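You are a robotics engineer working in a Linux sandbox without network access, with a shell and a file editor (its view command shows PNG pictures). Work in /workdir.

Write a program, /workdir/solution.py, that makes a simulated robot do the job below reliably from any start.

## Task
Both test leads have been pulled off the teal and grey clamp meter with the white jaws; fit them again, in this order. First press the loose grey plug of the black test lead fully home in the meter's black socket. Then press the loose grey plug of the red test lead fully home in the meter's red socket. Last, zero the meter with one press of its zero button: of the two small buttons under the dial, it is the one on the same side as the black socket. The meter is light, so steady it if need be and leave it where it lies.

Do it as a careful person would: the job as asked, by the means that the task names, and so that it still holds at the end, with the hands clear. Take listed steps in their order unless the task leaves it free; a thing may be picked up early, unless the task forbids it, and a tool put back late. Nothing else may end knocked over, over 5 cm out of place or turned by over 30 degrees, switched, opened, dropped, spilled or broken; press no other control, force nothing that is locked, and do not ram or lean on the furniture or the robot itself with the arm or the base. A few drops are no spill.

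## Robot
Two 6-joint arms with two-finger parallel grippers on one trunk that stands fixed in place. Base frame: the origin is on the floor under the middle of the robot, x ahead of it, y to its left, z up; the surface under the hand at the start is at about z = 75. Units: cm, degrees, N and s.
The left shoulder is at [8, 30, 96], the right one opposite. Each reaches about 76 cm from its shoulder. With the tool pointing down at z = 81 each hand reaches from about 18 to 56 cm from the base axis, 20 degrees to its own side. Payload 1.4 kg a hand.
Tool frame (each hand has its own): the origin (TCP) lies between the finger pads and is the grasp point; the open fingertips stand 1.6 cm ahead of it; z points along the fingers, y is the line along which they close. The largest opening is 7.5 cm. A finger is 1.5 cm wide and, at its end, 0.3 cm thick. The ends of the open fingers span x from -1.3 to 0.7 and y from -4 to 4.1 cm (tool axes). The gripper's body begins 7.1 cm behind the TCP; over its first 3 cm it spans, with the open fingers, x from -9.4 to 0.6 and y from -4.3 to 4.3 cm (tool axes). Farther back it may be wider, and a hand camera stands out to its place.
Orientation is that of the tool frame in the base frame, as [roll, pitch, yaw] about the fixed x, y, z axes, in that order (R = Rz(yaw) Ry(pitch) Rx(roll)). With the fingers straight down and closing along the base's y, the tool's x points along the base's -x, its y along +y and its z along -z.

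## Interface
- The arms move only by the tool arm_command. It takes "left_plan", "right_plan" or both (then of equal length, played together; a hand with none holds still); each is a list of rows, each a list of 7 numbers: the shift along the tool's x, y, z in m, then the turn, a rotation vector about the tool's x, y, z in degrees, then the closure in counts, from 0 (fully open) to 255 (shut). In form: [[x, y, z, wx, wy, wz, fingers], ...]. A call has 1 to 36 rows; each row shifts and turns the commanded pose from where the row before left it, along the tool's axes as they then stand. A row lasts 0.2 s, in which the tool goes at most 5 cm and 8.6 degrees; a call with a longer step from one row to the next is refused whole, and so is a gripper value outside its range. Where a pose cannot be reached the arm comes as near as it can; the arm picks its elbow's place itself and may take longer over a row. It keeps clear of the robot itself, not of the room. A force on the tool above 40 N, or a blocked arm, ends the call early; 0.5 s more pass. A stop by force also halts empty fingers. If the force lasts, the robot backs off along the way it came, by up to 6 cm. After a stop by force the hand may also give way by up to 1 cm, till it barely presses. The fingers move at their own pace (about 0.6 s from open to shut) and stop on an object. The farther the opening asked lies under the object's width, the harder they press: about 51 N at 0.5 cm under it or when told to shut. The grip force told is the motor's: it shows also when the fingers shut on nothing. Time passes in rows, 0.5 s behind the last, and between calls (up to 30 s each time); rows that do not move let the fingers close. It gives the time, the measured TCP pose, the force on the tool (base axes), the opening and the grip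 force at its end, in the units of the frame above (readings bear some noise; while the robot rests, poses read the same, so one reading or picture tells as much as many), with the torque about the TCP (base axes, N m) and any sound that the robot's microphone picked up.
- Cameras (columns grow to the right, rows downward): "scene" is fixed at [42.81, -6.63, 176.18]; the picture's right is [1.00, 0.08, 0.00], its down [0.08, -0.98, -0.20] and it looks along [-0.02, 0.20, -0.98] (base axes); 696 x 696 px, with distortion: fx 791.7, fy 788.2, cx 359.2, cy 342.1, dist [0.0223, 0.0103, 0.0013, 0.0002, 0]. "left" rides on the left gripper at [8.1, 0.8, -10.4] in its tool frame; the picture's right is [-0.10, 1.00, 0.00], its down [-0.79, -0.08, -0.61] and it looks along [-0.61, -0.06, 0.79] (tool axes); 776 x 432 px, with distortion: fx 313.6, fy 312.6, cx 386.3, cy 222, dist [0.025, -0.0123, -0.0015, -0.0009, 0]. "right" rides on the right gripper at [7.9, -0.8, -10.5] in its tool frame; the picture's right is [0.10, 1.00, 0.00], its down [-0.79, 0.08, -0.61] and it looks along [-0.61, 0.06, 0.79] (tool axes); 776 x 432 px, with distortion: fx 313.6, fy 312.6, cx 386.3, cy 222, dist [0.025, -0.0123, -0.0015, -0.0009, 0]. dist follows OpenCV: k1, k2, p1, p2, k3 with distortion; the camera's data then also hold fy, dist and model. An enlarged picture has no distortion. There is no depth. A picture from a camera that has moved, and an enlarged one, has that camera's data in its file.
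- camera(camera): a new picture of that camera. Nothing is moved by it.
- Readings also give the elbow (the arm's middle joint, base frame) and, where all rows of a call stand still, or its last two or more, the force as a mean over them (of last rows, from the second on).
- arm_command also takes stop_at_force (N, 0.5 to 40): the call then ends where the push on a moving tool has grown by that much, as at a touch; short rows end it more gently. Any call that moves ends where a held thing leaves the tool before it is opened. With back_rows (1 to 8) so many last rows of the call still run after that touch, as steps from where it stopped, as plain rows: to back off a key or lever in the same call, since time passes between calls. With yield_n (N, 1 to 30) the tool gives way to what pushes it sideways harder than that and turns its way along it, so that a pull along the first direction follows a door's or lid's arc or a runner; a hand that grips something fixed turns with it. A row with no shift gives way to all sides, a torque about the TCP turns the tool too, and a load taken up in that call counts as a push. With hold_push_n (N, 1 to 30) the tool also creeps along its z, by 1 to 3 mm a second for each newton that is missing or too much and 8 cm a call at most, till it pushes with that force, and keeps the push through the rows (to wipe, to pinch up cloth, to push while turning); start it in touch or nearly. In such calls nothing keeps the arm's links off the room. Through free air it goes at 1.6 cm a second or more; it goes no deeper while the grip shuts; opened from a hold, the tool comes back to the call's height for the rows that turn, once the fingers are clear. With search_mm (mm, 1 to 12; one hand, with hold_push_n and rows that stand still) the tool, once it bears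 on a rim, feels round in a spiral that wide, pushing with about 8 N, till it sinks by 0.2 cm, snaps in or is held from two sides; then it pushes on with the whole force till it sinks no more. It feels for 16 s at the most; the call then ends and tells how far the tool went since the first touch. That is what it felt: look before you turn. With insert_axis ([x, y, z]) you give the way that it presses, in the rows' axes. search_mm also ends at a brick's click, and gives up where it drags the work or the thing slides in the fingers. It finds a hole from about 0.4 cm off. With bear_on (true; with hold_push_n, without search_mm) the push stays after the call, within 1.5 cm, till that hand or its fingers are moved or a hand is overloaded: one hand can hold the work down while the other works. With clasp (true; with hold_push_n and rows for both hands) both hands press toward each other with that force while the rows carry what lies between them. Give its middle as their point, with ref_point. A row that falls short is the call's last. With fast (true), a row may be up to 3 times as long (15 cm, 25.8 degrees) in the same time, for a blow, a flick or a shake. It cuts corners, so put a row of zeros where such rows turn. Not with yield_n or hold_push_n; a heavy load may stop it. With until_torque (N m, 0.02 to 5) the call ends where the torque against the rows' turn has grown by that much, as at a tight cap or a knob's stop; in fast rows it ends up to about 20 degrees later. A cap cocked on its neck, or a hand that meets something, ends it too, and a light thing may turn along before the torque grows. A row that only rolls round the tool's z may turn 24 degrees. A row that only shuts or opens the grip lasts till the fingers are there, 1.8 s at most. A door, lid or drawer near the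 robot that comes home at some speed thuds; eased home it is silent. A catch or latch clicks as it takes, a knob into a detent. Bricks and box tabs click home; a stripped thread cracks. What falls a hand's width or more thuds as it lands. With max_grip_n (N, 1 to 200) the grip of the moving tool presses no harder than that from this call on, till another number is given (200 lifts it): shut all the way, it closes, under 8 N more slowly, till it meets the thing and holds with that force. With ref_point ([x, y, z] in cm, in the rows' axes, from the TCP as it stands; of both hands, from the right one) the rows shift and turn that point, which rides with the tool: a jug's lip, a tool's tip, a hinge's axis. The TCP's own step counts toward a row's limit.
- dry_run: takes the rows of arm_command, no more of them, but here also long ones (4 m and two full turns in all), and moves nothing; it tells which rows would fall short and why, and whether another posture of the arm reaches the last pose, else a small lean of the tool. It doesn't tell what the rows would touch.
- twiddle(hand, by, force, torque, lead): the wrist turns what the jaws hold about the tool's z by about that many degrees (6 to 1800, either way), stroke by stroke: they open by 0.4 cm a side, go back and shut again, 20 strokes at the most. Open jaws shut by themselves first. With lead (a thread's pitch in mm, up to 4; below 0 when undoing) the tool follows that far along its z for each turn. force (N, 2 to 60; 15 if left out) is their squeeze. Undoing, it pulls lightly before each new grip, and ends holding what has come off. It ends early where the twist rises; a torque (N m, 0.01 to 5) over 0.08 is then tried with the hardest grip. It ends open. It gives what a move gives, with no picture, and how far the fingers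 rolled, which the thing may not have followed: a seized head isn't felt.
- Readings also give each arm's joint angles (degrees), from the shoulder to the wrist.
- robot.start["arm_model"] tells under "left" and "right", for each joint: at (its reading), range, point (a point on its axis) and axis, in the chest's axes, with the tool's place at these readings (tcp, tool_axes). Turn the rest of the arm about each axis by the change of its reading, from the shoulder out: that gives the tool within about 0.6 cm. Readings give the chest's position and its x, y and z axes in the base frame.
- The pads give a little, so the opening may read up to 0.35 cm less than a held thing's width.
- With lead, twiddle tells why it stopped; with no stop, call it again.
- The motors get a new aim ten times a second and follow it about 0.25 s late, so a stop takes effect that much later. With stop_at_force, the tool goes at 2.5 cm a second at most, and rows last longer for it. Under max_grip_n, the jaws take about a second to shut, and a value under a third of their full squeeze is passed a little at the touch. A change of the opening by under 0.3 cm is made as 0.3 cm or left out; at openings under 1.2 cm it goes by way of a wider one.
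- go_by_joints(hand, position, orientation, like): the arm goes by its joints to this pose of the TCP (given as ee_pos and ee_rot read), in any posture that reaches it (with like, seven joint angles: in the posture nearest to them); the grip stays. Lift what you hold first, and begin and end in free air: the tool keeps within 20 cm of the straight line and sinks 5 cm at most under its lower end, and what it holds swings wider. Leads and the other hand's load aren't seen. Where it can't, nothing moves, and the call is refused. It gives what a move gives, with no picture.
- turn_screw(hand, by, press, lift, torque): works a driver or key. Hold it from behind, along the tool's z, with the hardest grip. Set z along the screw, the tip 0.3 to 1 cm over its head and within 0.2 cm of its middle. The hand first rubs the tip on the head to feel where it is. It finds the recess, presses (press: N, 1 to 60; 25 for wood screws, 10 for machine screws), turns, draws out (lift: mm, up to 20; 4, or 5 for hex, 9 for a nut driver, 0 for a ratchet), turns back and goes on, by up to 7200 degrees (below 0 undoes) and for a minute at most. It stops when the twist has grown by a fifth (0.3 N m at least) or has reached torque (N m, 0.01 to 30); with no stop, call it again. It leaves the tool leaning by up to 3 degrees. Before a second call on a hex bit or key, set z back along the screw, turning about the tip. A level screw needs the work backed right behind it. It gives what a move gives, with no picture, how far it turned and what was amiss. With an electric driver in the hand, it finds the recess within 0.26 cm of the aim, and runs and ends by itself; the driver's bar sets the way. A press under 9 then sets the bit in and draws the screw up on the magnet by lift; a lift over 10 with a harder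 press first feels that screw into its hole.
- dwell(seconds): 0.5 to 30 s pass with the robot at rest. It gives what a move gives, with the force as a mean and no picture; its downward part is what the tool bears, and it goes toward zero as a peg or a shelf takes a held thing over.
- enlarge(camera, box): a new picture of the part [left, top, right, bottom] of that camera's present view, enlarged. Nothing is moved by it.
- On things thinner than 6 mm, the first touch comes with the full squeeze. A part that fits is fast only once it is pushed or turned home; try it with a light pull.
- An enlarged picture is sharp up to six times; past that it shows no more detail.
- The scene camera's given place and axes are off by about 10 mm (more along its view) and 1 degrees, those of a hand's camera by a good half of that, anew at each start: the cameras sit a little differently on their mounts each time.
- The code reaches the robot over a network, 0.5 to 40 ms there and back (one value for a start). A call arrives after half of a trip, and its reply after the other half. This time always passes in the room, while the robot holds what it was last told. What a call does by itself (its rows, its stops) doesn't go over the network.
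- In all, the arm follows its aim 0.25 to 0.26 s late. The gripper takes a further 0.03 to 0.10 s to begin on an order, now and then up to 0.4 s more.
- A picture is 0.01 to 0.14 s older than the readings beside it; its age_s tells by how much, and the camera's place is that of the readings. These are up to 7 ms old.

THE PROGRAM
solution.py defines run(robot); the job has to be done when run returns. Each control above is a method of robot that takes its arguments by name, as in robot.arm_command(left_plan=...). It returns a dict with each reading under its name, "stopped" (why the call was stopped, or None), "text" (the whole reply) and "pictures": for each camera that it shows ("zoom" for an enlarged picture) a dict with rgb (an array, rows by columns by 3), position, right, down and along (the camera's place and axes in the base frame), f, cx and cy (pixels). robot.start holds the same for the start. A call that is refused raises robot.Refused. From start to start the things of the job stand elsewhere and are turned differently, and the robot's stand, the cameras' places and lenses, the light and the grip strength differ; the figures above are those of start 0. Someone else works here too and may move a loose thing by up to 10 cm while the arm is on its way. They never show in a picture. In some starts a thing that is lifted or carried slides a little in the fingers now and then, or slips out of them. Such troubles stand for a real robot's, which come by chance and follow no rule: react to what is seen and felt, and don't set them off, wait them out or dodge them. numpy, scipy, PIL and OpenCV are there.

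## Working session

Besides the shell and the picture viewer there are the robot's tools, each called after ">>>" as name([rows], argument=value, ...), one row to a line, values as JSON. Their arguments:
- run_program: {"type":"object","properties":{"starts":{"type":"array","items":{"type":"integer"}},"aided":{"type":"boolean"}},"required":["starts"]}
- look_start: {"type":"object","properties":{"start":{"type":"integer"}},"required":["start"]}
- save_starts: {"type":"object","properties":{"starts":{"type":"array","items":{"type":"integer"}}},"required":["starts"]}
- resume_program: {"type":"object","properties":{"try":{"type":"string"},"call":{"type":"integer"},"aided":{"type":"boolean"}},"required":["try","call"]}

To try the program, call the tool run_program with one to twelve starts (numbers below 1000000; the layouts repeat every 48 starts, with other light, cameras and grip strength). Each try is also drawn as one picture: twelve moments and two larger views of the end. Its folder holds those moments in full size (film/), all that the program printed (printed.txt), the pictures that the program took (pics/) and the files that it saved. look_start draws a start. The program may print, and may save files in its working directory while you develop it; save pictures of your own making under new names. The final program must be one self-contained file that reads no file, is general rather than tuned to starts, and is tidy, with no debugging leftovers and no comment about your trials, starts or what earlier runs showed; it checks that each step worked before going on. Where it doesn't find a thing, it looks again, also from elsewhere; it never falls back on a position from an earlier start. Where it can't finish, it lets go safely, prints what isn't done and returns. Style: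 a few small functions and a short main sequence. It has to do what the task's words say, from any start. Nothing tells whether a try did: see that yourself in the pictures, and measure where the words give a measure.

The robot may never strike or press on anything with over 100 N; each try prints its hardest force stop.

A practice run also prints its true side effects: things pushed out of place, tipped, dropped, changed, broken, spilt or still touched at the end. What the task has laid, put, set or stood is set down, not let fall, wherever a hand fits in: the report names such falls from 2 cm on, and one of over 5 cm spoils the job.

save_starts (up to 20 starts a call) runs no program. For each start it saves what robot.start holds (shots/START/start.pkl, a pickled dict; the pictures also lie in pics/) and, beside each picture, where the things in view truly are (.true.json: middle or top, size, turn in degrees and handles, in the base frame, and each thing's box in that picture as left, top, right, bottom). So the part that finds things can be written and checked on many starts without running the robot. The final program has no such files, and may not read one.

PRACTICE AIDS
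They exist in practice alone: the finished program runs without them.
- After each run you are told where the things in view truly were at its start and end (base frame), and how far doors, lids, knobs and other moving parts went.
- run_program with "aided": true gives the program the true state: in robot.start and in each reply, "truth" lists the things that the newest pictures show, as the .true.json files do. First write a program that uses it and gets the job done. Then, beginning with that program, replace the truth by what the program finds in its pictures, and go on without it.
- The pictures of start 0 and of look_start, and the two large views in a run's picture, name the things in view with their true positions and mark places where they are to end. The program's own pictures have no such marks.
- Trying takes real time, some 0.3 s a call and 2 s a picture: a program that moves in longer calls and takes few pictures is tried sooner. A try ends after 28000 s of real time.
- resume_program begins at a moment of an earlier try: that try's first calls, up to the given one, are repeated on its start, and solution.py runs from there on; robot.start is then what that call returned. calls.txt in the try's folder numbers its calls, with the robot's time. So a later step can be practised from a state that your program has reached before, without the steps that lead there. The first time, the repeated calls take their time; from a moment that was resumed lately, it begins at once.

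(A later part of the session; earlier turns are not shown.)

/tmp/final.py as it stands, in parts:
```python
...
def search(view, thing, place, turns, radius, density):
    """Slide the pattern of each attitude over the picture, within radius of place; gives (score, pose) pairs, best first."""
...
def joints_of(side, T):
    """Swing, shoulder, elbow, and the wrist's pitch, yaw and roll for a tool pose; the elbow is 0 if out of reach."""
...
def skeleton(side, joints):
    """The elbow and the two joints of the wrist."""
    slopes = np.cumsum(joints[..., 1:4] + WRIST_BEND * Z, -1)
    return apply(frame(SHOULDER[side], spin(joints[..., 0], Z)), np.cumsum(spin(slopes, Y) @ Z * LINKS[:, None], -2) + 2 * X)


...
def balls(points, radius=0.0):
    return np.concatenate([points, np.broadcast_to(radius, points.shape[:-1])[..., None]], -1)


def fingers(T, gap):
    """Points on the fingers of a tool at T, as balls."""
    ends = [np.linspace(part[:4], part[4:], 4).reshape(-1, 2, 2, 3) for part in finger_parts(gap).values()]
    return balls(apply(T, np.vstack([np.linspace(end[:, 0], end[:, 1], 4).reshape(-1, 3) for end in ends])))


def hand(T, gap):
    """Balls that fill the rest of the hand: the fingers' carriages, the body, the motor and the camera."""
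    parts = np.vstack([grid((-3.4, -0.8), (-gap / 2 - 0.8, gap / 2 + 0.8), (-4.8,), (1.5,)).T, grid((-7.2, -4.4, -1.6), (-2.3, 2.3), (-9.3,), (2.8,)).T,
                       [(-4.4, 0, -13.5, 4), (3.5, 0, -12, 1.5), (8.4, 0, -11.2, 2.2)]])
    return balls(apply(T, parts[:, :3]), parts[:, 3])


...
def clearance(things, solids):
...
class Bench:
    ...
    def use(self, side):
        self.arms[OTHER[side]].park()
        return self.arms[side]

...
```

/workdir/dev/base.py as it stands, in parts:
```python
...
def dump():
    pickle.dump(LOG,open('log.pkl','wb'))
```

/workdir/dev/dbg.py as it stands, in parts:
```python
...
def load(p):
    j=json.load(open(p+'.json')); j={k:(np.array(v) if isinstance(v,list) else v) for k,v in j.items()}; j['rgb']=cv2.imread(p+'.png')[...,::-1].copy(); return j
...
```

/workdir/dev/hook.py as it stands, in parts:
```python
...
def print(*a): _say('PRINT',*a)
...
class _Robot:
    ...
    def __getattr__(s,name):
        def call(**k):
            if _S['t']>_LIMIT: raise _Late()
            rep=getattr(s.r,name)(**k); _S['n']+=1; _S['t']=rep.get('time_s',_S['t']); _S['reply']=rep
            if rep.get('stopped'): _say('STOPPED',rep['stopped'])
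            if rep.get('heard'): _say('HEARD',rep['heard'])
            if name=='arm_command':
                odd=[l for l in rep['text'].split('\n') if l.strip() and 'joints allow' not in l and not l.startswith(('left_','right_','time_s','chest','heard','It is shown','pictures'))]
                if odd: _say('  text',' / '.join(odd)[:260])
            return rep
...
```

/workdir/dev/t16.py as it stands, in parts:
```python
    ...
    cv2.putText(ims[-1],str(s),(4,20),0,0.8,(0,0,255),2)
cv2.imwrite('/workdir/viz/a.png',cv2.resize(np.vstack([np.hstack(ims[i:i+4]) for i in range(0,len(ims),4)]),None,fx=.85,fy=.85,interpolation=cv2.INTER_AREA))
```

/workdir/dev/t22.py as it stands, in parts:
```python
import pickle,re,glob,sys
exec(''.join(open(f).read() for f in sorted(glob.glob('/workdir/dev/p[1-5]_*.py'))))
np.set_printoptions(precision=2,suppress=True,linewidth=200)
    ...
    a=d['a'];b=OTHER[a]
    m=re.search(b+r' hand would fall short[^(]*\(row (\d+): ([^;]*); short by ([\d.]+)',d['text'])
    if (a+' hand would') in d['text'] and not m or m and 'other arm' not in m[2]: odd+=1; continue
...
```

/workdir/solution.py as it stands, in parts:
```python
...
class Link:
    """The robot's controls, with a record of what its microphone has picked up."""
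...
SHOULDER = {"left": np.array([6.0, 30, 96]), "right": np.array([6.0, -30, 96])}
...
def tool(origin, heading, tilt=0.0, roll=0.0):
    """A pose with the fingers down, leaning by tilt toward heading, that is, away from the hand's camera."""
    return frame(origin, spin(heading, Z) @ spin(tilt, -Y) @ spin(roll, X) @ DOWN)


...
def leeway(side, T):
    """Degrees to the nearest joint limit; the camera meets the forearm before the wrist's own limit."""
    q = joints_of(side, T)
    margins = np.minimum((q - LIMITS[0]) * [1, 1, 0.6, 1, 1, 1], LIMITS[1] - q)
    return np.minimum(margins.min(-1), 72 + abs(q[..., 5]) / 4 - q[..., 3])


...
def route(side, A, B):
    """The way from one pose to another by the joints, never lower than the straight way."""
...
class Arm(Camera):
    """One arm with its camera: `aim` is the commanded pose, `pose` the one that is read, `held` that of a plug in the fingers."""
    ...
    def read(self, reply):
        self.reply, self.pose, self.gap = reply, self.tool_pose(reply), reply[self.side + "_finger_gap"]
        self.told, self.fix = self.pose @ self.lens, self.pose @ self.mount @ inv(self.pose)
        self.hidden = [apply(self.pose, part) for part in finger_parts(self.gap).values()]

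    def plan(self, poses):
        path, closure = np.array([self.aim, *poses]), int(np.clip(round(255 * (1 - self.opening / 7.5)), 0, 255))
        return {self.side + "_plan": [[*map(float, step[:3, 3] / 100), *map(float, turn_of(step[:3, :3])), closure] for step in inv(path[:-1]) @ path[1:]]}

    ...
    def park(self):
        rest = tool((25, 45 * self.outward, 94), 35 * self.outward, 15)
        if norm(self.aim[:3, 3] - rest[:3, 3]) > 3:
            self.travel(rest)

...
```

```bash
cd /workdir; cat > dev/s.sh <<'EOF'
# summary of a run's log
for d in "$@"; do echo "== $d"; grep -E '^ *[0-9]+ +[0-9.]+ [A-Z]|  text|File|Error' runs/$d/log.txt | grep -v MOUNT | sed 's/  */ /g' | cut -c1-${W:-170}; done
EOF
sh dev/s.sh 015_start13 015_start2 015_start7 015_start12
```

```text
== 015_start13
 13 10.6 SURVEY [51.64 5.4 78.1 ] z[0. 0.05 1. ] h89 [] False
 22 10.6 PLUG black [34.48 10.04 75.05] z[0.13 0.01 0.99] h13 anchor [2.96 3.22] free 11 ease 112 lacks 5 spots 62
 24 34.4 GRASP right seat [34.49 14.65 75.84] z[ 0.13 -0.06 0.99] h15 cost 5.3 flip 0 h14 t23 r5 right 0
 31 47.1 TAKEN 0.98
 33 48.3 BEGIN draw_lead
 34 48.3 REHEARSE False right hand would fall short: row 16, 17, 18 (row 16: the arm would meet the robot's body; short by 0.9 cm and 0.0 degrees; another posture of the 
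 35 48.3 REHEARSE False right hand would fall short: row 17, 18 (row 17: the arm would meet the robot's body; short by 2.9 cm and 0.0 degrees; no clear posture reaches th
 36 48.3 REHEARSE False right hand would fall short: row 16, 17, 18 (row 16: the arm would meet the robot's body; short by 1.5 cm and 0.0 degrees; no clear posture reache
 37 48.3 REHEARSE False right hand would fall short: row 16, 17, 18 (row 16: the arm would meet the robot's body; short by 1.9 cm and 0.0 degrees; no clear posture reache
 38 48.3 REHEARSE False right hand would fall short: row 16, 17, 18 (row 16: the arm would meet the robot's body; short by 1.9 cm and 0.0 degrees; no clear posture reache
 39 48.3 REHEARSE False right hand would fall short: row 16, 17, 18 (row 16: the arm would meet the robot's body; short by 1.9 cm and 0.0 degrees; no clear posture reache
 40 48.3 REHEARSE False right hand would fall short: row 16, 17, 18 (row 16: the arm would meet the robot's body; short by 1.9 cm and 0.0 degrees; no clear posture reache
 41 48.3 REHEARSE False right hand would fall short: row 16, 17, 18 (row 16: the arm would meet the robot's body; short by 1.9 cm and 0.0 degrees; no clear posture reache
 42 48.3 REHEARSE False right hand would fall short: row 16, 17, 18 (row 16: the arm would meet the robot's body; short by 1.9 cm and 0.0 degrees; no clear posture reache
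 43 48.3 REHEARSE False right hand would fall short: row 16, 17, 18 (row 16: the arm would meet the robot's body; short by 1.9 cm and 0.0 degrees; no clear posture reache
 44 48.3 REHEARSE False right hand would fall short: row 16, 17, 18 (row 16: the arm would meet the robot's body; short by 1.9 cm and 0.0 degrees; no clear posture reache
 45 48.3 REHEARSE False right hand would fall short: row 16, 17, 18 (row 16: the arm would meet the robot's body; short by 1.9 cm and 0.0 degrees; no clear posture reache
 46 48.3 REHEARSE False right hand would fall short: row 16, 17, 18 (row 16: the arm would meet the robot's body; short by 1.9 cm and 0.0 degrees; no clear posture reache
 47 48.3 REHEARSE False right hand would fall short: row 16, 17, 18 (row 16: the arm would meet the robot's body; short by 1.9 cm and 0.0 degrees; no clear posture reache
 48 48.3 REHEARSE False right hand would fall short: row 16, 17, 18 (row 16: the arm would meet the robot's body; short by 1.9 cm and 0.0 degrees; no clear posture reache
 49 48.3 REHEARSE False right hand would fall short: row 16, 17, 18 (row 16: the arm would meet the robot's body; short by 1.9 cm and 0.0 degrees; no clear posture reache
 50 48.3 REHEARSE False right hand would fall short: row 16, 17, 18 (row 16: the arm would meet the robot's body; short by 1.9 cm and 0.0 degrees; no clear posture reache
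 51 48.3 REHEARSE False right hand would fall short: row 16, 17, 18 (row 16: the arm would meet the robot's body; short by 1.9 cm and 0.0 degrees; no clear posture reache
 52 48.3 REHEARSE False right hand would fall short: row 16, 17, 18 (row 16: the arm would meet the robot's body; short by 1.9 cm and 0.0 degrees; no clear posture reache
 53 48.3 REHEARSE False right hand would fall short: row 16, 17, 18 (row 16: the arm would meet the robot's body; short by 1.9 cm and 0.0 degrees; no clear posture reache
 53 48.3 PRINT Starting this step again: the other hand has no room to steady the meter.
 53 48.3 BEGIN lay_down
 60 63.0 DONE lay_down
 64 71.1 SURVEY [49.48 6.18 78.1 ] z[0. 0.05 1. ] h79 [] False
 73 71.1 PLUG black [38.39 14.81 75.28] z[-0.04 0.76 0.65] h25 anchor [3.69 3.33] free 10 ease 86 lacks 7 spots 61
 75 92.6 GRASP left seat [39.05 17.25 75.61] z[-0.05 0.76 0.65] h24 cost 9.6 flip 0 h34 t1 r-24 right 20
 81 104.1 TAKEN 0.98
 83 105.3 BEGIN draw_lead
 84 105.3 REHEARSE True every row is in reach
 98 139.5 DONE draw_lead
102 142.4 CARRY yaw -24 h54 t22 r-1
120 164.4 HEARD snap
121 166.5 PRESS True
121 166.5 INSERT True
125 173.0 SURVEY [48.12 7.15 78.1 ] z[-0.01 0.02 1. ] h82 ['black'] False
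134 173.0 PLUG red [34.74 -0.69 75.07] z[0.19 0.03 0.98] h-8 anchor [-38.61 16.25] free inf ease -115 lacks -inf spots 58
136 189.6 GRASP left seat [34.94 0.96 75.32] z[0.17 0.05 0.98] h-9 cost 2.4 flip 0 h-8 t1 r-4 right 0
145 202.9 TAKEN 1.03
152 208.9 CARRY yaw -102 h-29 t9 r-2
189 251.5 HEARD snap
190 254.0 PRESS True
190 254.0 INSERT True
194 260.5 SURVEY [50.95 7.95 78.1 ] z[-0. 0.01 1. ] h93 ['black', 'red'] False
194 260.5 BEGIN zero_meter
214 295.7 PRESS False
214 295.7 PRINT Starting this step again: the zero button does not click.
216 300.4 LATE
== 015_start2
 13 10.8 SURVEY [48.17 2.92 78.1 ] z[ 0.06 -0.01 1. ] h-30 [] False
 22 10.8 PLUG black [38.59 -1.7 75.13] z[0.35 0.15 0.93] h37 anchor [-2.43 -3.17] free 3 ease -187 lacks 14 spots 167
 24 34.7 GRASP right seat [37.22 -1.62 75.11] z[0.32 0.08 0.94] h36 cost 7.5 flip 0 h33 t12 r7 right 0
 32 47.7 TAKEN 0.99
 34 48.9 BEGIN draw_lead
 35 48.9 REHEARSE False right hand would fall short: row 16, 17, 18 (row 16: the arm would meet the robot's body; short by 4.4 cm and 0.0 degrees; no clear posture reache
 36 48.9 REHEARSE False right hand would fall short: row 16, 17, 18 (row 16: the arm would meet the robot's body; short by 3.8 cm and 0.0 degrees; no clear posture reache
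 37 48.9 REHEARSE False right hand would fall short: row 18 (row 18: the arm would meet the robot's body; short by 4.7 cm and 0.0 degrees; no clear posture reaches the la
 38 48.9 REHEARSE False right hand would fall short: row 18 (row 18: the arm would meet the robot's body; short by 4.7 cm and 0.0 degrees; no clear posture reaches the la
 39 48.9 REHEARSE False right hand would fall short: row 18 (row 18: the arm would meet the robot's body; short by 4.7 cm and 0.0 degrees; no clear posture reaches the la
 40 48.9 REHEARSE False right hand would fall short: row 18 (row 18: the arm would meet the robot's body; short by 4.7 cm and 0.0 degrees; no clear posture reaches the la
 41 48.9 REHEARSE False right hand would fall short: row 18 (row 18: the arm would meet the robot's body; short by 4.7 cm and 0.0 degrees; no clear posture reaches the la
 42 48.9 REHEARSE False right hand would fall short: row 18 (row 18: the arm would meet the robot's body; short by 4.7 cm and 0.0 degrees; no clear posture reaches the la
 43 48.9 REHEARSE False right hand would fall short: row 18 (row 18: the arm would meet the robot's body; short by 4.7 cm and 0.0 degrees; no clear posture reaches the la
 44 48.9 REHEARSE False right hand would fall short: row 18 (row 18: the arm would meet the robot's body; short by 4.7 cm and 0.0 degrees; no clear posture reaches the la
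 45 48.9 REHEARSE False right hand would fall short: row 18 (row 18: the arm would meet the robot's body; short by 4.7 cm and 0.0 degrees; no clear posture reaches the la
 46 48.9 REHEARSE False right hand would fall short: row 18 (row 18: the arm would meet the robot's body; short by 4.7 cm and 0.0 degrees; no clear posture reaches the la
 47 48.9 REHEARSE False right hand would fall short: row 18 (row 18: the arm would meet the robot's body; short by 4.7 cm and 0.0 degrees; no clear posture reaches the la
 48 48.9 REHEARSE False right hand would fall short: row 18 (row 18: the arm would meet the robot's body; short by 4.7 cm and 0.0 degrees; no clear posture reaches the la
 49 48.9 REHEARSE False right hand would fall short: row 18 (row 18: the arm would meet the robot's body; short by 4.7 cm and 0.0 degrees; no clear posture reaches the la
 50 48.9 REHEARSE False right hand would fall short: row 18 (row 18: the arm would meet the robot's body; short by 4.7 cm and 0.0 degrees; no clear posture reaches the la
 51 48.9 REHEARSE False right hand would fall short: row 18 (row 18: the arm would meet the robot's body; short by 4.7 cm and 0.0 degrees; no clear posture reaches the la
 52 48.9 REHEARSE False right hand would fall short: row 18 (row 18: the arm would meet the robot's body; short by 4.7 cm and 0.0 degrees; no clear posture reaches the la
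 53 48.9 REHEARSE False right hand would fall short: row 18 (row 18: the arm would meet the robot's body; short by 4.7 cm and 0.0 degrees; no clear posture reaches the la
 54 48.9 REHEARSE False right hand would fall short: row 18 (row 18: the arm would meet the robot's body; short by 4.7 cm and 0.0 degrees; no clear posture reaches the la
 54 48.9 PRINT Starting this step again: the other hand has no room to steady the meter.
 54 48.9 BEGIN lay_down
 61 62.0 DONE lay_down
 65 68.8 SURVEY [46.62 5.9 78.1 ] z[ 0.06 -0.02 1. ] h-42 [] False
 74 68.8 PLUG black [35.18 2.94 75.18] z[-0.04 0.52 0.86] h22 anchor [-1.31 -3.45] free 6 ease -170 lacks 11 spots 144
 76 91.1 GRASP right seat [32.79 3.3 74.67] z[-0.02 0.44 0.9 ] h20 cost 12.7 flip 0 h24 t23 r-25 right 0
 85 104.1 TAKEN 0.99
 87 105.3 BEGIN draw_lead
 88 105.3 REHEARSE False right hand would fall short: row 16, 17, 18 (row 16: the arm would meet the robot's body; short by 2.6 cm and 0.0 degrees; no clear posture reach
 89 105.3 REHEARSE False right hand would fall short: row 16, 17, 18 (row 16: the arm would meet the robot's body; short by 2.6 cm and 0.0 degrees; no clear posture reach
 90 105.3 REHEARSE False right hand would fall short: row 17, 18 (row 17: the arm would meet the robot's body; short by 4.3 cm and 0.0 degrees; no clear posture reaches t
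 91 105.3 REHEARSE False right hand would fall short: row 17, 18 (row 17: the arm would meet the robot's body; short by 4.3 cm and 0.0 degrees; no clear posture reaches t
 92 105.3 REHEARSE False right hand would fall short: row 17, 18 (row 17: the arm would meet the robot's body; short by 4.3 cm and 0.0 degrees; no clear posture reaches t
 93 105.3 REHEARSE False right hand would fall short: row 17, 18 (row 17: the arm would meet the robot's body; short by 4.3 cm and 0.0 degrees; no clear posture reaches t
 94 105.3 REHEARSE False right hand would fall short: row 17, 18 (row 17: the arm would meet the robot's body; short by 4.3 cm and 0.0 degrees; no clear posture reaches t
 95 105.3 REHEARSE False right hand would fall short: row 17, 18 (row 17: the arm would meet the robot's body; short by 4.3 cm and 0.0 degrees; no clear posture reaches t
 96 105.3 REHEARSE False right hand would fall short: row 17, 18 (row 17: the arm would meet the robot's body; short by 4.3 cm and 0.0 degrees; no clear posture reaches t
 97 105.3 REHEARSE False right hand would fall short: row 17, 18 (row 17: the arm would meet the robot's body; short by 4.3 cm and 0.0 degrees; no clear posture reaches t
 98 105.3 REHEARSE False right hand would fall short: row 17, 18 (row 17: the arm would meet the robot's body; short by 4.3 cm and 0.0 degrees; no clear posture reaches t
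 99 105.3 REHEARSE False right hand would fall short: row 17, 18 (row 17: the arm would meet the robot's body; short by 4.3 cm and 0.0 degrees; no clear posture reaches t
100 105.3 REHEARSE False right hand would fall short: row 17, 18 (row 17: the arm would meet the robot's body; short by 4.3 cm and 0.0 degrees; no clear posture reaches t
101 105.3 REHEARSE False right hand would fall short: row 17, 18 (row 17: the arm would meet the robot's body; short by 4.3 cm and 0.0 degrees; no clear posture reaches t
102 105.3 REHEARSE False right hand would fall short: row 17, 18 (row 17: the arm would meet the robot's body; short by 4.3 cm and 0.0 degrees; no clear posture reaches t
103 105.3 REHEARSE False right hand would fall short: row 17, 18 (row 17: the arm would meet the robot's body; short by 4.3 cm and 0.0 degrees; no clear posture reaches t
104 105.3 REHEARSE False right hand would fall short: row 17, 18 (row 17: the arm would meet the robot's body; short by 4.3 cm and 0.0 degrees; no clear posture reaches t
105 105.3 REHEARSE False right hand would fall short: row 17, 18 (row 17: the arm would meet the robot's body; short by 4.3 cm and 0.0 degrees; no clear posture reaches t
106 105.3 REHEARSE False right hand would fall short: row 17, 18 (row 17: the arm would meet the robot's body; short by 4.3 cm and 0.0 degrees; no clear posture reaches t
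107 105.3 REHEARSE False right hand would fall short: row 17, 18 (row 17: the arm would meet the robot's body; short by 4.3 cm and 0.0 degrees; no clear posture reaches t
107 105.3 PRINT Starting this step again: the other hand has no room to steady the meter.
107 105.3 BEGIN lay_down
110 114.7 text right hand out of reach, approached as far as the arm can: row 1 (row 1: the arm would meet the robot's body; short by 0.3 cm and 0.0 degrees)
110 114.7 PRINT While letting go, the right arm has stopped, as a pose is out of reach.
110 114.7 BEGIN lay_down
113 118.6 text right hand out of reach, approached as far as the arm can: row 6 (row 6: the arm would meet the robot's body; short by 0.3 cm and 0.0 degrees)
113 118.6 PRINT While letting go, the right arm has stopped, as a pose is out of reach.
113 118.6 BEGIN lay_down
114 119.5 text right hand out of reach, approached as far as the arm can: row 1 (row 1: the arm would meet the robot's body; short by 0.5 cm and 0.0 degrees)
114 119.5 PRINT While letting go, the right arm has stopped, as a pose is out of reach.
118 125.9 SURVEY [42.41 4.44 78.1 ] z[ 0.06 -0. 1. ] h-33 [] False
127 125.9 PLUG black [31.52 0.03 75.48] z[-0.39 0.89 0.24] h25 anchor [32.64 1.09] free inf ease -57 lacks -inf spots 140
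129 145.6 GRASP right hand over [29.82 0.37 75.78] z[-0.36 0.9 0.24] h22 cost 17.0 flip 0 h22 t9 r10 right 0
137 163.1 TAKEN 0.49
140 166.6 BEGIN hand_over
141 166.6 REHEARSE True every row is in reach
168 203.5 PRINT Starting this step again: the hand does not come to its place.
170 209.2 BEGIN lay_down
174 215.0 DONE lay_down
185 221.0 SURVEY [43.29 -5.35 78.1 ] z[ 0.02 -0. 1. ] h9 [] False
194 221.0 PLUG black [36.91 -8.7 75.54] z[0.38 0.93 0.04] h-24 anchor [ 22.84 -32.28] free inf ease -22 lacks -inf spots 182
196 237.4 GRASP right hand over [35.73 -9.24 76.95] z[0.43 0.9 0.03] h-27 cost 19.0 flip 0 h-9 t24 r25 right 0
204 251.3 TAKEN 0.57
207 253.9 BEGIN hand_over
208 253.9 REHEARSE True every row is in reach
227 281.8 TAKEN 0.99
230 287.4 DONE hand_over
234 291.4 CARRY yaw -36 h-18 t24 r0
241 300.7 LATE
== 015_start7
 13 10.5 SURVEY [50.95 1.05 78.1 ] z[-0.03 0.17 0.98] h-82 [] False
 22 10.5 PLUG black [39.68 0.47 75.03] z[-0.06 -0.04 1. ] h-127 anchor [ -0.48 -27.37] free inf ease -45 lacks -inf spots 139
 24 28.6 GRASP left seat [38.72 1.37 75.22] z[ 0.03 -0.03 1. ] h-130 cost 2.0 flip 1 h50 t15 r3 right 0
 30 38.6 TAKEN 0.99
 37 45.9 CARRY yaw -144 h-53 t20 r-4
 55 63.2 HEARD snap
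 56 65.8 PRESS True
 56 65.8 INSERT True
 60 72.3 SURVEY [50.92 1.11 78.1 ] z[-0.03 0.17 0.98] h-82 ['black'] False
 69 72.3 PLUG red [ 31.22 -10.52 75.52] z[-0.99 -0.06 0.13] h94 anchor [ -0.67 -23.95] free inf ease 93 lacks -inf spots 168
 71 93.2 GRASP right hand over [ 30.6 -10.28 75.97] z[-0.99 -0.07 0.11] h95 cost 19.4 flip 0 h95 t-13 r0 right 0
 75 106.6 TAKEN 0.57
 78 109.2 BEGIN hand_over
 79 109.2 REHEARSE True every row is in reach
 82 117.2 STOPPED stopped in row 25 (left hand): the force on the tool passed its limit at 40 N (the readings are from after the stop) (hand on the other arm); the comman
 82 117.2 text stops so far: 1, the hardest at 40 N / stopped in row 25 (left hand): the force on the tool passed its limit at 40 N (the readings are from after the stop)
 82 117.2 PRINT Starting this step again: the left arm has stopped, as stopped in row 25 (left hand): the force on the tool passed its limit at 40 N (the readings are fro
 83 122.2 text stops so far: 1, the hardest at 40 N
 83 122.2 BEGIN lay_down
 84 123.0 text stops so far: 1, the hardest at 40 N
 85 125.3 text stops so far: 1, the hardest at 40 N
 86 129.8 text stops so far: 1, the hardest at 40 N
 87 130.9 text stops so far: 1, the hardest at 40 N
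 88 132.0 text stops so far: 1, the hardest at 40 N
 89 133.2 text stops so far: 1, the hardest at 40 N
 89 133.2 DONE lay_down
 90 134.5 text stops so far: 1, the hardest at 40 N
 91 136.0 text stops so far: 1, the hardest at 40 N
 92 139.7 text stops so far: 1, the hardest at 40 N
 93 139.7 SURVEY [50.91 1.11 78.1 ] z[-0.03 0.17 0.99] h-82 ['black'] False
102 139.7 PLUG red [35.53 -9.59 75.37] z[-0.81 -0.3 0.51] h110 anchor [ 0.75 -25.39] free inf ease 80 lacks -inf spots 158
103 159.9 text stops so far: 1, the hardest at 40 N
104 159.9 GRASP left hand over [35.17 -8.67 75.66] z[-0.81 -0.26 0.52] h106 cost 22.2 flip 1 h-72 t14 r-30 right 0
105 169.3 text stops so far: 1, the hardest at 40 N
107 171.7 text stops so far: 1, the hardest at 40 N
108 172.8 text stops so far: 1, the hardest at 40 N
109 174.1 text stops so far: 1, the hardest at 40 N
109 174.1 TAKEN 0.54
110 175.2 text stops so far: 1, the hardest at 40 N
112 176.7 text stops so far: 1, the hardest at 40 N
112 176.7 BEGIN hand_over
113 176.7 REHEARSE True every row is in reach
114 180.2 text stops so far: 1, the hardest at 40 N
116 183.9 text stops so far: 1, the hardest at 40 N
118 187.6 text stops so far: 1, the hardest at 40 N
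120 190.2 text stops so far: 1, the hardest at 40 N
121 191.6 text stops so far: 1, the hardest at 40 N
121 191.6 TAKEN 0.99
122 192.7 text stops so far: 1, the hardest at 40 N
123 194.2 text stops so far: 1, the hardest at 40 N
124 198.5 text stops so far: 1, the hardest at 40 N
124 198.5 DONE hand_over
126 201.9 text stops so far: 1, the hardest at 40 N
128 201.9 CARRY yaw -66 h38 t19 r-9
129 205.7 text stops so far: 1, the hardest at 40 N
133 209.1 text stops so far: 1, the hardest at 40 N
137 211.8 text stops so far: 1, the hardest at 40 N
141 214.6 text stops so far: 1, the hardest at 40 N
145 217.1 text stops so far: 1, the hardest at 40 N
149 220.0 text stops so far: 1, the hardest at 40 N
153 222.3 text stops so far: 1, the hardest at 40 N
157 225.6 text stops so far: 1, the hardest at 40 N
160 228.4 text stops so far: 1, the hardest at 40 N
161 230.4 text stops so far: 1, the hardest at 40 N
162 231.9 text stops so far: 1, the hardest at 40 N
163 233.4 text stops so far: 1, the hardest at 40 N
164 234.9 text stops so far: 1, the hardest at 40 N
165 238.4 text stops so far: 1, the hardest at 40 N
165 238.4 PRESS False
166 239.8 text stops so far: 1, the hardest at 40 N
167 241.9 text stops so far: 1, the hardest at 40 N
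170 243.6 text stops so far: 1, the hardest at 40 N
174 247.2 text stops so far: 1, the hardest at 40 N
178 249.4 text stops so far: 1, the hardest at 40 N
182 252.6 text stops so far: 1, the hardest at 40 N
186 256.1 text stops so far: 1, the hardest at 40 N
187 258.0 text stops so far: 1, the hardest at 40 N
188 259.5 text stops so far: 1, the hardest at 40 N
189 261.0 text stops so far: 1, the hardest at 40 N
190 262.6 text stops so far: 1, the hardest at 40 N
191 266.1 text stops so far: 1, the hardest at 40 N
191 266.1 PRESS False
192 267.5 text stops so far: 1, the hardest at 40 N
193 268.8 text stops so far: 1, the hardest at 40 N
193 268.8 INSERT False
195 270.3 text stops so far: 1, the hardest at 40 N
197 270.3 CARRY yaw -60 h41 t18 r-7
198 273.6 text stops so far: 1, the hardest at 40 N
201 275.0 text stops so far: 1, the hardest at 40 N
204 277.6 text stops so far: 1, the hardest at 40 N
208 282.3 text stops so far: 1, the hardest at 40 N
212 286.4 text stops so far: 1, the hardest at 40 N
213 288.3 text stops so far: 1, the hardest at 40 N
214 289.9 text stops so far: 1, the hardest at 40 N
215 291.4 text stops so far: 1, the hardest at 40 N
216 292.9 text stops so far: 1, the hardest at 40 N
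217 296.4 text stops so far: 1, the hardest at 40 N
217 296.4 PRESS False
218 297.7 text stops so far: 1, the hardest at 40 N
219 299.8 text stops so far: 1, the hardest at 40 N
222 301.5 text stops so far: 1, the hardest at 40 N
222 301.5 LATE
== 015_start12
 13 10.4 SURVEY [48.91 -0.24 78.1 ] z[ 0. -0.01 1. ] h80 [] False
 23 10.4 PLUG black [32.68 14.75 75.23] z[-0.38 0.53 0.76] h178 anchor [-24.56 23.74] free inf ease 39 lacks -inf spots 87
 24 33.1 text right hand out of reach, approached as far as the arm can: row 20 (row 20: the arm would meet the robot's body; short by 1.8 cm and 2.0 degrees)
 24 33.1 PRINT Starting this step again: the right arm has stopped, as a pose is out of reach.
 26 37.8 SURVEY [48.9 -0.25 78.1 ] z[ 0. -0.01 1. ] h80 [] False
 36 37.8 PLUG black [32.68 14.75 75.23] z[-0.38 0.53 0.76] h178 anchor [-24.57 23.68] free inf ease 39 lacks -inf spots 87
 37 57.0 text right hand out of reach, approached as far as the arm can: row 20 (row 20: the arm would meet the robot's body; short by 2.0 cm and 2.0 degrees)
 37 57.0 PRINT Starting this step again: the right arm has stopped, as a pose is out of reach.
 39 61.7 SURVEY [48.9 -0.25 78.1 ] z[ 0. -0.01 1. ] h80 [] False
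 49 61.7 PLUG black [32.68 14.75 75.23] z[-0.38 0.53 0.76] h178 anchor [-24.56 23.69] free inf ease 39 lacks -inf spots 87
 50 82.7 text right hand out of reach, approached as far as the arm can: row 20 (row 20: the arm would meet the robot's body; short by 1.1 cm and 1.0 degrees)
 50 82.7 PRINT Starting this step again: the right arm has stopped, as a pose is out of reach.
 52 87.4 SURVEY [48.9 -0.25 78.1 ] z[ 0. -0.01 1. ] h80 [] False
 62 87.4 PLUG black [32.68 14.75 75.23] z[-0.38 0.53 0.76] h178 anchor [-24.58 23.68] free inf ease 39 lacks -inf spots 87
 63 109.2 text right hand out of reach, approached as far as the arm can: row 20 (row 20: the arm would meet the robot's body; short by 2.3 cm and 2.0 degrees)
 63 109.2 PRINT Starting this step again: the right arm has stopped, as a pose is out of reach.
 65 113.9 SURVEY [48.9 -0.25 78.1 ] z[ 0. -0.01 1. ] h80 [] False
 75 113.9 PLUG black [32.68 14.75 75.23] z[-0.38 0.53 0.76] h178 anchor [-24.57 23.68] free inf ease 39 lacks -inf spots 87
 76 134.6 text right hand out of reach, approached as far as the arm can: row 20 (row 20: the arm would meet the robot's body; short by 2.0 cm and 2.0 degrees)
 76 134.6 PRINT Starting this step again: the right arm has stopped, as a pose is out of reach.
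 78 139.4 SURVEY [48.9 -0.25 78.1 ] z[ 0. -0.01 1. ] h80 [] False
 88 139.4 PLUG black [32.68 14.75 75.23] z[-0.38 0.53 0.76] h178 anchor [-24.56 23.68] free inf ease 39 lacks -inf spots 87
 89 159.5 text right hand out of reach, approached as far as the arm can: row 20 (row 20: the arm would meet the robot's body; short by 1.5 cm and 1.0 degrees)
 89 159.5 PRINT Starting this step again: the right arm has stopped, as a pose is out of reach.
 91 164.2 SURVEY [48.9 -0.25 78.1 ] z[ 0. -0.01 1. ] h80 [] False
101 164.2 PLUG black [32.68 14.75 75.23] z[-0.38 0.53 0.76] h178 anchor [-24.57 23.68] free inf ease 39 lacks -inf spots 87
102 185.9 text right hand out of reach, approached as far as the arm can: row 20 (row 20: the arm would meet the robot's body; short by 1.8 cm and 2.0 degrees)
102 185.9 PRINT Starting this step again: the right arm has stopped, as a pose is out of reach.
104 190.7 SURVEY [48.9 -0.25 78.1 ] z[ 0. -0.01 1. ] h80 [] False
114 190.7 PLUG black [32.68 14.75 75.23] z[-0.38 0.53 0.76] h178 anchor [-24.59 23.68] free inf ease 39 lacks -inf spots 87
115 211.5 text right hand out of reach, approached as far as the arm can: row 20 (row 20: the arm would meet the robot's body; short by 1.8 cm and 2.0 degrees)
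115 211.5 PRINT Starting this step again: the right arm has stopped, as a pose is out of reach.
117 216.2 SURVEY [48.9 -0.25 78.1 ] z[ 0. -0.01 1. ] h80 [] False
127 216.2 PLUG black [32.68 14.75 75.23] z[-0.38 0.53 0.76] h178 anchor [-24.54 23.67] free inf ease 39 lacks -inf spots 87
128 234.1 text right hand out of reach, approached as far as the arm can: row 20 (row 20: the arm would meet the robot's body; short by 1.7 cm and 2.0 degrees)
128 234.1 PRINT Starting this step again: the right arm has stopped, as a pose is out of reach.
130 238.8 SURVEY [48.9 -0.25 78.1 ] z[ 0. -0.01 1. ] h80 [] False
140 238.8 PLUG black [32.68 14.75 75.23] z[-0.38 0.53 0.76] h178 anchor [-24.51 23.61] free inf ease 39 lacks -inf spots 87
141 254.2 text right hand out of reach, approached as far as the arm can: row 20 (row 20: the arm would meet the robot's body; short by 2.0 cm and 2.0 degrees)
141 254.2 PRINT Starting this step again: the right arm has stopped, as a pose is out of reach.
143 258.9 SURVEY [48.9 -0.25 78.1 ] z[ 0. -0.01 1. ] h80 [] False
153 258.9 PLUG black [32.68 14.75 75.23] z[-0.38 0.53 0.76] h178 anchor [-24.59 23.67] free inf ease 39 lacks -inf spots 87
154 273.7 text right hand out of reach, approached as far as the arm can: row 20 (row 20: the arm would meet the robot's body; short by 1.8 cm and 2.0 degrees)
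154 273.7 PRINT Starting this step again: the right arm has stopped, as a pose is out of reach.
156 278.4 SURVEY [48.9 -0.25 78.1 ] z[ 0. -0.01 1. ] h80 [] False
166 278.4 PLUG black [32.68 14.75 75.23] z[-0.38 0.53 0.76] h178 anchor [-24.56 23.68] free inf ease 39 lacks -inf spots 87
167 295.0 text right hand out of reach, approached as far as the arm can: row 20 (row 20: the arm would meet the robot's body; short by 2.1 cm and 2.0 degrees)
167 295.0 PRINT Starting this step again: the right arm has stopped, as a pose is out of reach.
169 299.7 SURVEY [48.9 -0.25 78.1 ] z[ 0. -0.01 1. ] h80 [] False
179 299.7 PLUG black [32.68 14.75 75.23] z[-0.38 0.53 0.76] h178 anchor [-24.57 23.68] free inf ease 39 lacks -inf spots 87
180 314.5 text right hand out of reach, approached as far as the arm can: row 20 (row 20: the arm would meet the robot's body; short by 1.3 cm and 1.0 degrees)
180 314.5 PRINT Starting this step again: the right arm has stopped, as a pose is out of reach.
180 314.5 LATE
```

```bash
cd /workdir; cat > dev/s.sh <<'EOF'
# summary of a run's log
for d in "$@"; do echo "== $d"; grep -E '^ *[0-9]+ +[0-9.]+ [A-Z]|  text|File|Error' runs/$d/log.txt | grep -v -E 'MOUNT|text stops so far|HEARD snap|REHEARSE True|DONE|INSERT True' | sed 's/  */ /g' | awk '{k=$3$4$5; if(k==p){n++; if(n<2)print}else{n=0;print}; p=k}' | cut -c1-${W:-150} | head -${N:-40}; done
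EOF
sed -i "s/and 'joints allow' not in l/and 'joints allow' not in l and 'stops so far' not in l/" dev/hook.py
cat > dev/e_coll.py <<'EOF'

import pickle
def run(robot):
    link=Link(robot); arms={s:Arm(link,s) for s in SHOULDER}; rng=np.random.default_rng(1); out=[]
    def rand(side,centre,spread):
        while True:
            T=tool(centre+rng.uniform(-1,1,3)*spread,rng.uniform(-180,180),rng.uniform(-15,55),rng.uniform(-45,45))
            if leeway(side,T)>3: return T
    for a in arms.values(): a.park()
    while len(out)<600:
        A=arms[['left','right'][rng.integers(2)]]; A.opening=1
        start=rand(A.side,np.array([45,0,88]),np.array([3,20,5])); goal=rand(A.side,np.array([24,0,85]),np.array([10,30,9]))
        a,b=route(A.side,A.aim,start),route(A.side,start,goal)
        path=[*a[np.linspace(0,len(a)-1,7).astype(int)[1:]],*b[np.linspace(0,len(b)-1,31).astype(int)[1:]]]
        try: r=link.call('dry_run',**A.plan(path))
        except Trouble as t: print(t); out.append(None); continue
        out.append(dict(a=A.side,path=np.array(path),text=r['text']))
    pickle.dump(out,open('coll.pkl','wb'))
EOF
cat dev/p[1-5]_*.py dev/e_coll.py > solution.py; python3 -c "exec(open('solution.py').read())"
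```

```text
(no output)
```

>>> run_program(starts=[0])

```text
start 0: the program ran to its end; ended at 16 s after 602 calls; force stops 0; side effects: none; picture: runs/016_start0/film.png
truly, at the start (base frame, cm): black meter plug middle [39.6, 15.1, 76.4], turned 6.0 degrees; clamp meter middle [64.2, -0.9, 76.9], turned -93.0 degrees; red meter plug middle [40.0, 8.5, 75.6], turned 89.0 degrees; meter zero button middle [57.8, 0.6, 78.6], slid to -0.0 (shut 0.0, open 0.1); needle post six middle [39.5, -35.5, 78.7], turned to 0.0 degrees (shut 0.0, open 25.0); needle post seven middle [38.1, -35.4, 78.7], turned to 0.0 degrees (shut 0.0, open 25.0); probe needle four middle [42.2, -35.4, 78.9], slid to 0.0 (shut 0.0, open 1.2); needle point three middle [44.6, -33.0, 78.8], turned to 0.2 degrees (shut 0.0, open -6.0); needle post five middle [40.9, -35.5, 78.7], turned to 0.0 degrees (shut 0.0, open 25.0); circuit board middle [43.6, -26.6, 78.6], turned 177.0 degrees; needle post four middle [42.4, -35.7, 78.7], turned to 0.0 degrees (shut 0.0, open 25.0); probe station middle [42.8, -30.5, 76.4], turned 176.0 degrees; board holder middle [43.6, -26.6, 77.9], turned 177.0 degrees; needle point two middle [45.9, -33.2, 78.8], turned to 0.2 degrees (shut 0.0, open -6.0); needle post three middle [43.9, -35.8, 78.7], turned to 0.0 degrees (shut 0.0, open 25.0); needle point one middle [46.9, -33.2, 78.8], turned to 0.2 degrees (shut 0.0, open -6.0)
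truly, at the end (base frame, cm): black meter plug middle [39.6, 15.1, 76.4], turned 6.0 degrees; clamp meter middle [64.2, -0.9, 76.9], turned -93.0 degrees; red meter plug middle [40.0, 8.5, 75.6], turned 89.0 degrees; meter zero button middle [57.8, 0.6, 78.6], slid to -0.0 (shut 0.0, open 0.1); probe needle seven middle [36.8, -39.1, 78.9], slid to 0.0 (shut 0.0, open 1.2); probe needle six middle [38.3, -39.5, 79.0], slid to 0.0 (shut 0.0, open 1.2); probe needle five middle [39.2, -39.4, 78.9], slid to 0.0 (shut 0.0, open 1.2); red test lead middle [35.2, -52.5, 75.9]; needle post seven middle [38.1, -35.4, 78.7], turned to 0.0 degrees (shut 0.0, open 25.0); probe needle three middle [42.0, -40.6, 79.0], slid to 0.0 (shut 0.0, open 0.4); needle post six middle [39.5, -35.5, 78.7], turned to 0.0 degrees (shut 0.0, open 25.0); test lead clip middle [43.6, -41.4, 79.7], turned 176.0 degrees; needle post five middle [40.9, -35.5, 78.7], turned to 0.0 degrees (shut 0.0, open 25.0); probe needle two middle [43.8, -40.6, 79.0], slid to 0.0 (shut 0.0, open 0.4); crocodile clip lever middle [41.7, -44.0, 75.7], turned to -0.0 degrees (shut 0.0, open 20.0); probe needle four middle [42.2, -35.4, 78.9], slid to 0.0 (shut 0.0, open 1.2)
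truly, parts that move: meter zero button slides from 0 (shut) to 1 (open) mm: -0 at the start, -0 to -0 on the way, -0 at the end; needle post six turns from 0 (shut) to 25 (open) degrees: 0 at the start, 0 to 0 on the way, 0 at the end; needle post seven turns from 0 (shut) to 25 (open) degrees: 0 at the start, 0 to 0 on the way, 0 at the end; probe needle four slides from 0 (shut) to 12 (open) mm: 0 at the start, 0 to 0 on the way, 0 at the end; needle point three turns from 0 (shut) to -6 (open) degrees: 0.2 at the start, 0.2 to 0.2 on the way, 0.2 at the end; needle post five turns from 0 (shut) to 25 (open) degrees: 0 at the start, 0 to 0 on the way, 0 at the end; needle post four turns from 0 (shut) to 25 (open) degrees: 0 at the start, 0 to 0 on the way, 0 at the end; needle point two turns from 0 (shut) to -6 (open) degrees: 0.2 at the start, 0.2 to 0.2 on the way, 0.2 at the end
```

View /workdir/runs/015_start7/film.png

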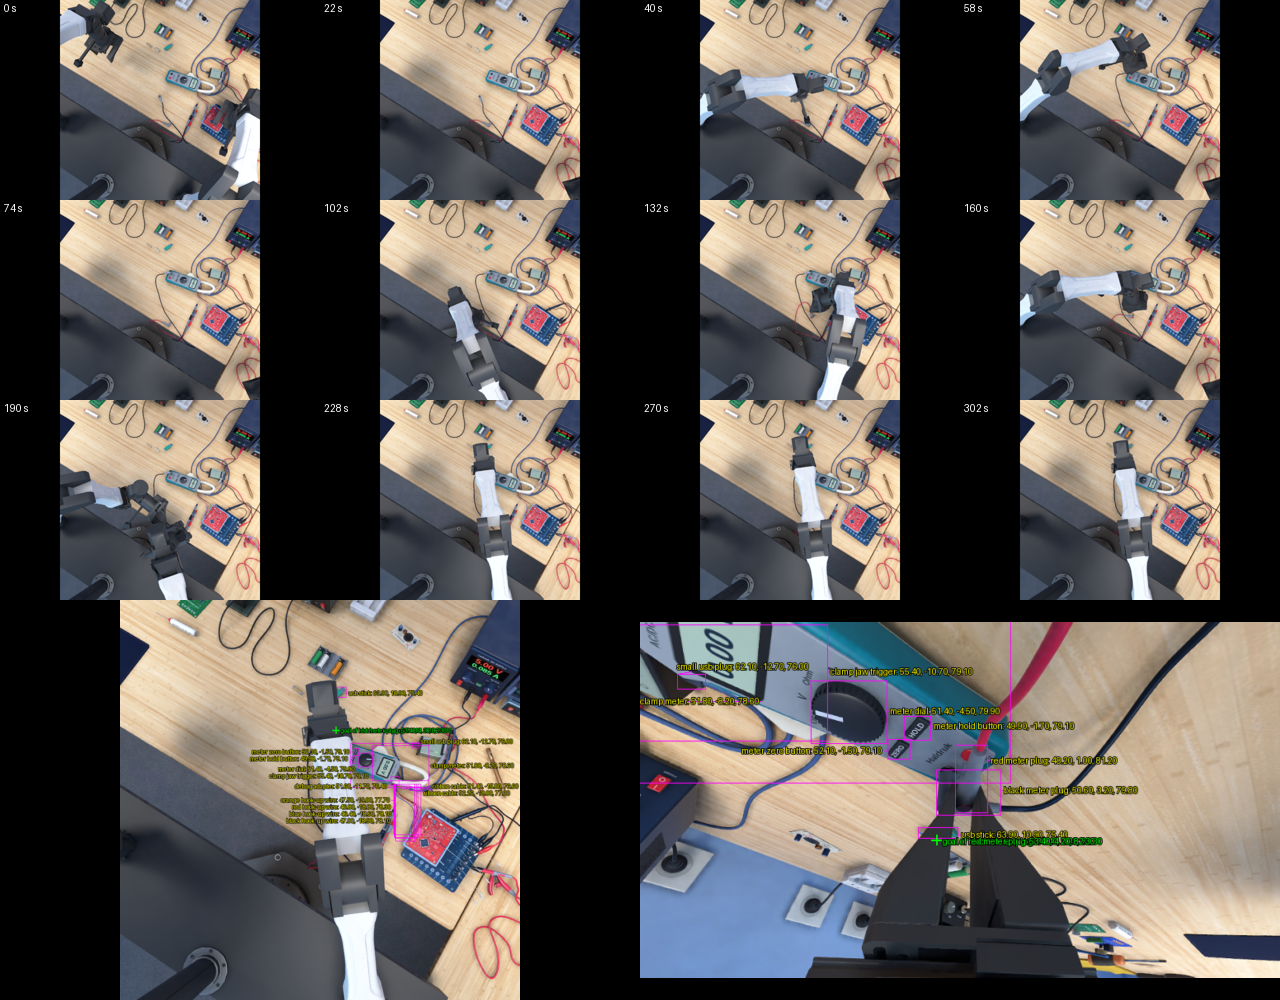

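```bash
cd /workdir; cat > dev/t24.py <<'EOF'
import pickle,re,glob,sys,collections
exec(''.join(open(f).read() for f in sorted(glob.glob('/workdir/dev/p[1-5]_*.py'))))
np.set_printoptions(precision=2,suppress=True,linewidth=200)
D=[d for f in glob.glob('/workdir/runs/016*/coll.pkl') for d in pickle.load(open(f,'rb')) if d]
H=[];F=[];why=collections.Counter()
for d in D:
    m=re.search(r'\(row (\d+): ([^;]*); short by ([\d.]+)',d['text']); why[m[2] if m else 'ok']+=1
    def pack(k): return (d['path'][k],skeleton(d['a'],joints_of(d['a'],d['path'][k])))
    if m and 'body' in m[2]: k=int(m[1])-1; H.append(pack(k)); F.append(pack(k-1))
    elif not m: F.append(pack(-1))
    else: k=int(m[1])-1; print(m[2],d['path'][k][:3,3],joints_of(d['a'],d['path'][k]),leeway(d['a'],d['path'][k]).round(1)) if why[m[2]]<7 else 0
print(why)
H=[np.array(c) for c in zip(*H)];F=[np.array(c) for c in zip(*F)]
def model(T,sk): return np.concatenate([hand(T,1),fingers(T,1)[:,::16],balls(sk[:,1:],4.5)],1)
BH,BF=model(*H),model(*F)
def dist(p,B): return clearance(B,[(np.eye(4),(-50,-p[1],0),(p[0],p[1],p[2]),0)])
def res(p): return np.r_[np.maximum(dist(p,BH)+0.1,0),np.minimum(dist(p,BF)-0.1,0)]
for p0 in ([20,40,90.],[15,20,96.],[18,40,120.]):
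    r=least_squares(res,p0); print(r.cost,r.x,np.percentile(dist(r.x,BH),[0,5,25,50,75,95,99,100]),np.percentile(dist(r.x,BF),[0,1,5,25,50,75,100]))
low=BH[np.arange(len(BH)),(BH[...,0]-BH[...,3]).argmin(1)]
import matplotlib; matplotlib.use('Agg'); import matplotlib.pyplot as plt
fig,ax=plt.subplots(1,2,figsize=(12,5)); lf=BF[np.arange(len(BF)),(BF[...,0]-BF[...,3]).argmin(1)]
for a,k in zip(ax,(1,2)): a.plot(lf[:,0]-lf[:,3],lf[:,k],'g.'); a.plot(low[:,0]-low[:,3],low[:,k],'r.')
plt.savefig('viz/a.png')
EOF
python3 dev/t24.py 2>&1 | tail -30
```

```text
the arm would meet the other arm [ 19.99 -21.71  89.27] [-85.27  50.81  44.4   56.6   48.74 -86.12] 20.6
the arm would meet the other arm [ 19.46 -20.81  89.29] [-83.43  43.83  54.93  52.16  11.43 100.36] 12.6
the arm would meet the other arm [ 19.09 -28.83  92.64] [-81.77  38.31  70.65  -1.2   10.84  18.68] 36.4
Counter({'ok': 423, "the arm would meet the robot's body": 174, 'the arm would meet the other arm': 3})
310.04702243641316 [17.17 42.1  87.69] [-4.03 -3.21 -1.68 -0.34  0.78  3.34  6.18  6.48] [-3.11 -2.76 -1.52  0.73  2.67  5.53 16.06]
313.3306779790646 [17.18 32.09 87.68] [-4.02 -3.2  -1.69 -0.3   0.81  3.71  6.19  6.48] [-3.1  -2.75 -1.53  0.73  2.71  5.6  16.05]
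310.0470226474227 [17.17 41.59 87.69] [-4.03 -3.21 -1.68 -0.34  0.78  3.34  6.18  6.48] [-3.11 -2.76 -1.52  0.73  2.67  5.53 16.06]
Traceback (most recent call last):
  File "/workdir/dev/t24.py", line 21, in <module>
    import matplotlib; matplotlib.use('Agg'); import matplotlib.pyplot as plt
    ^^^^^^^^^^^^^^^^^
ModuleNotFoundError: No module named 'matplotlib'
```

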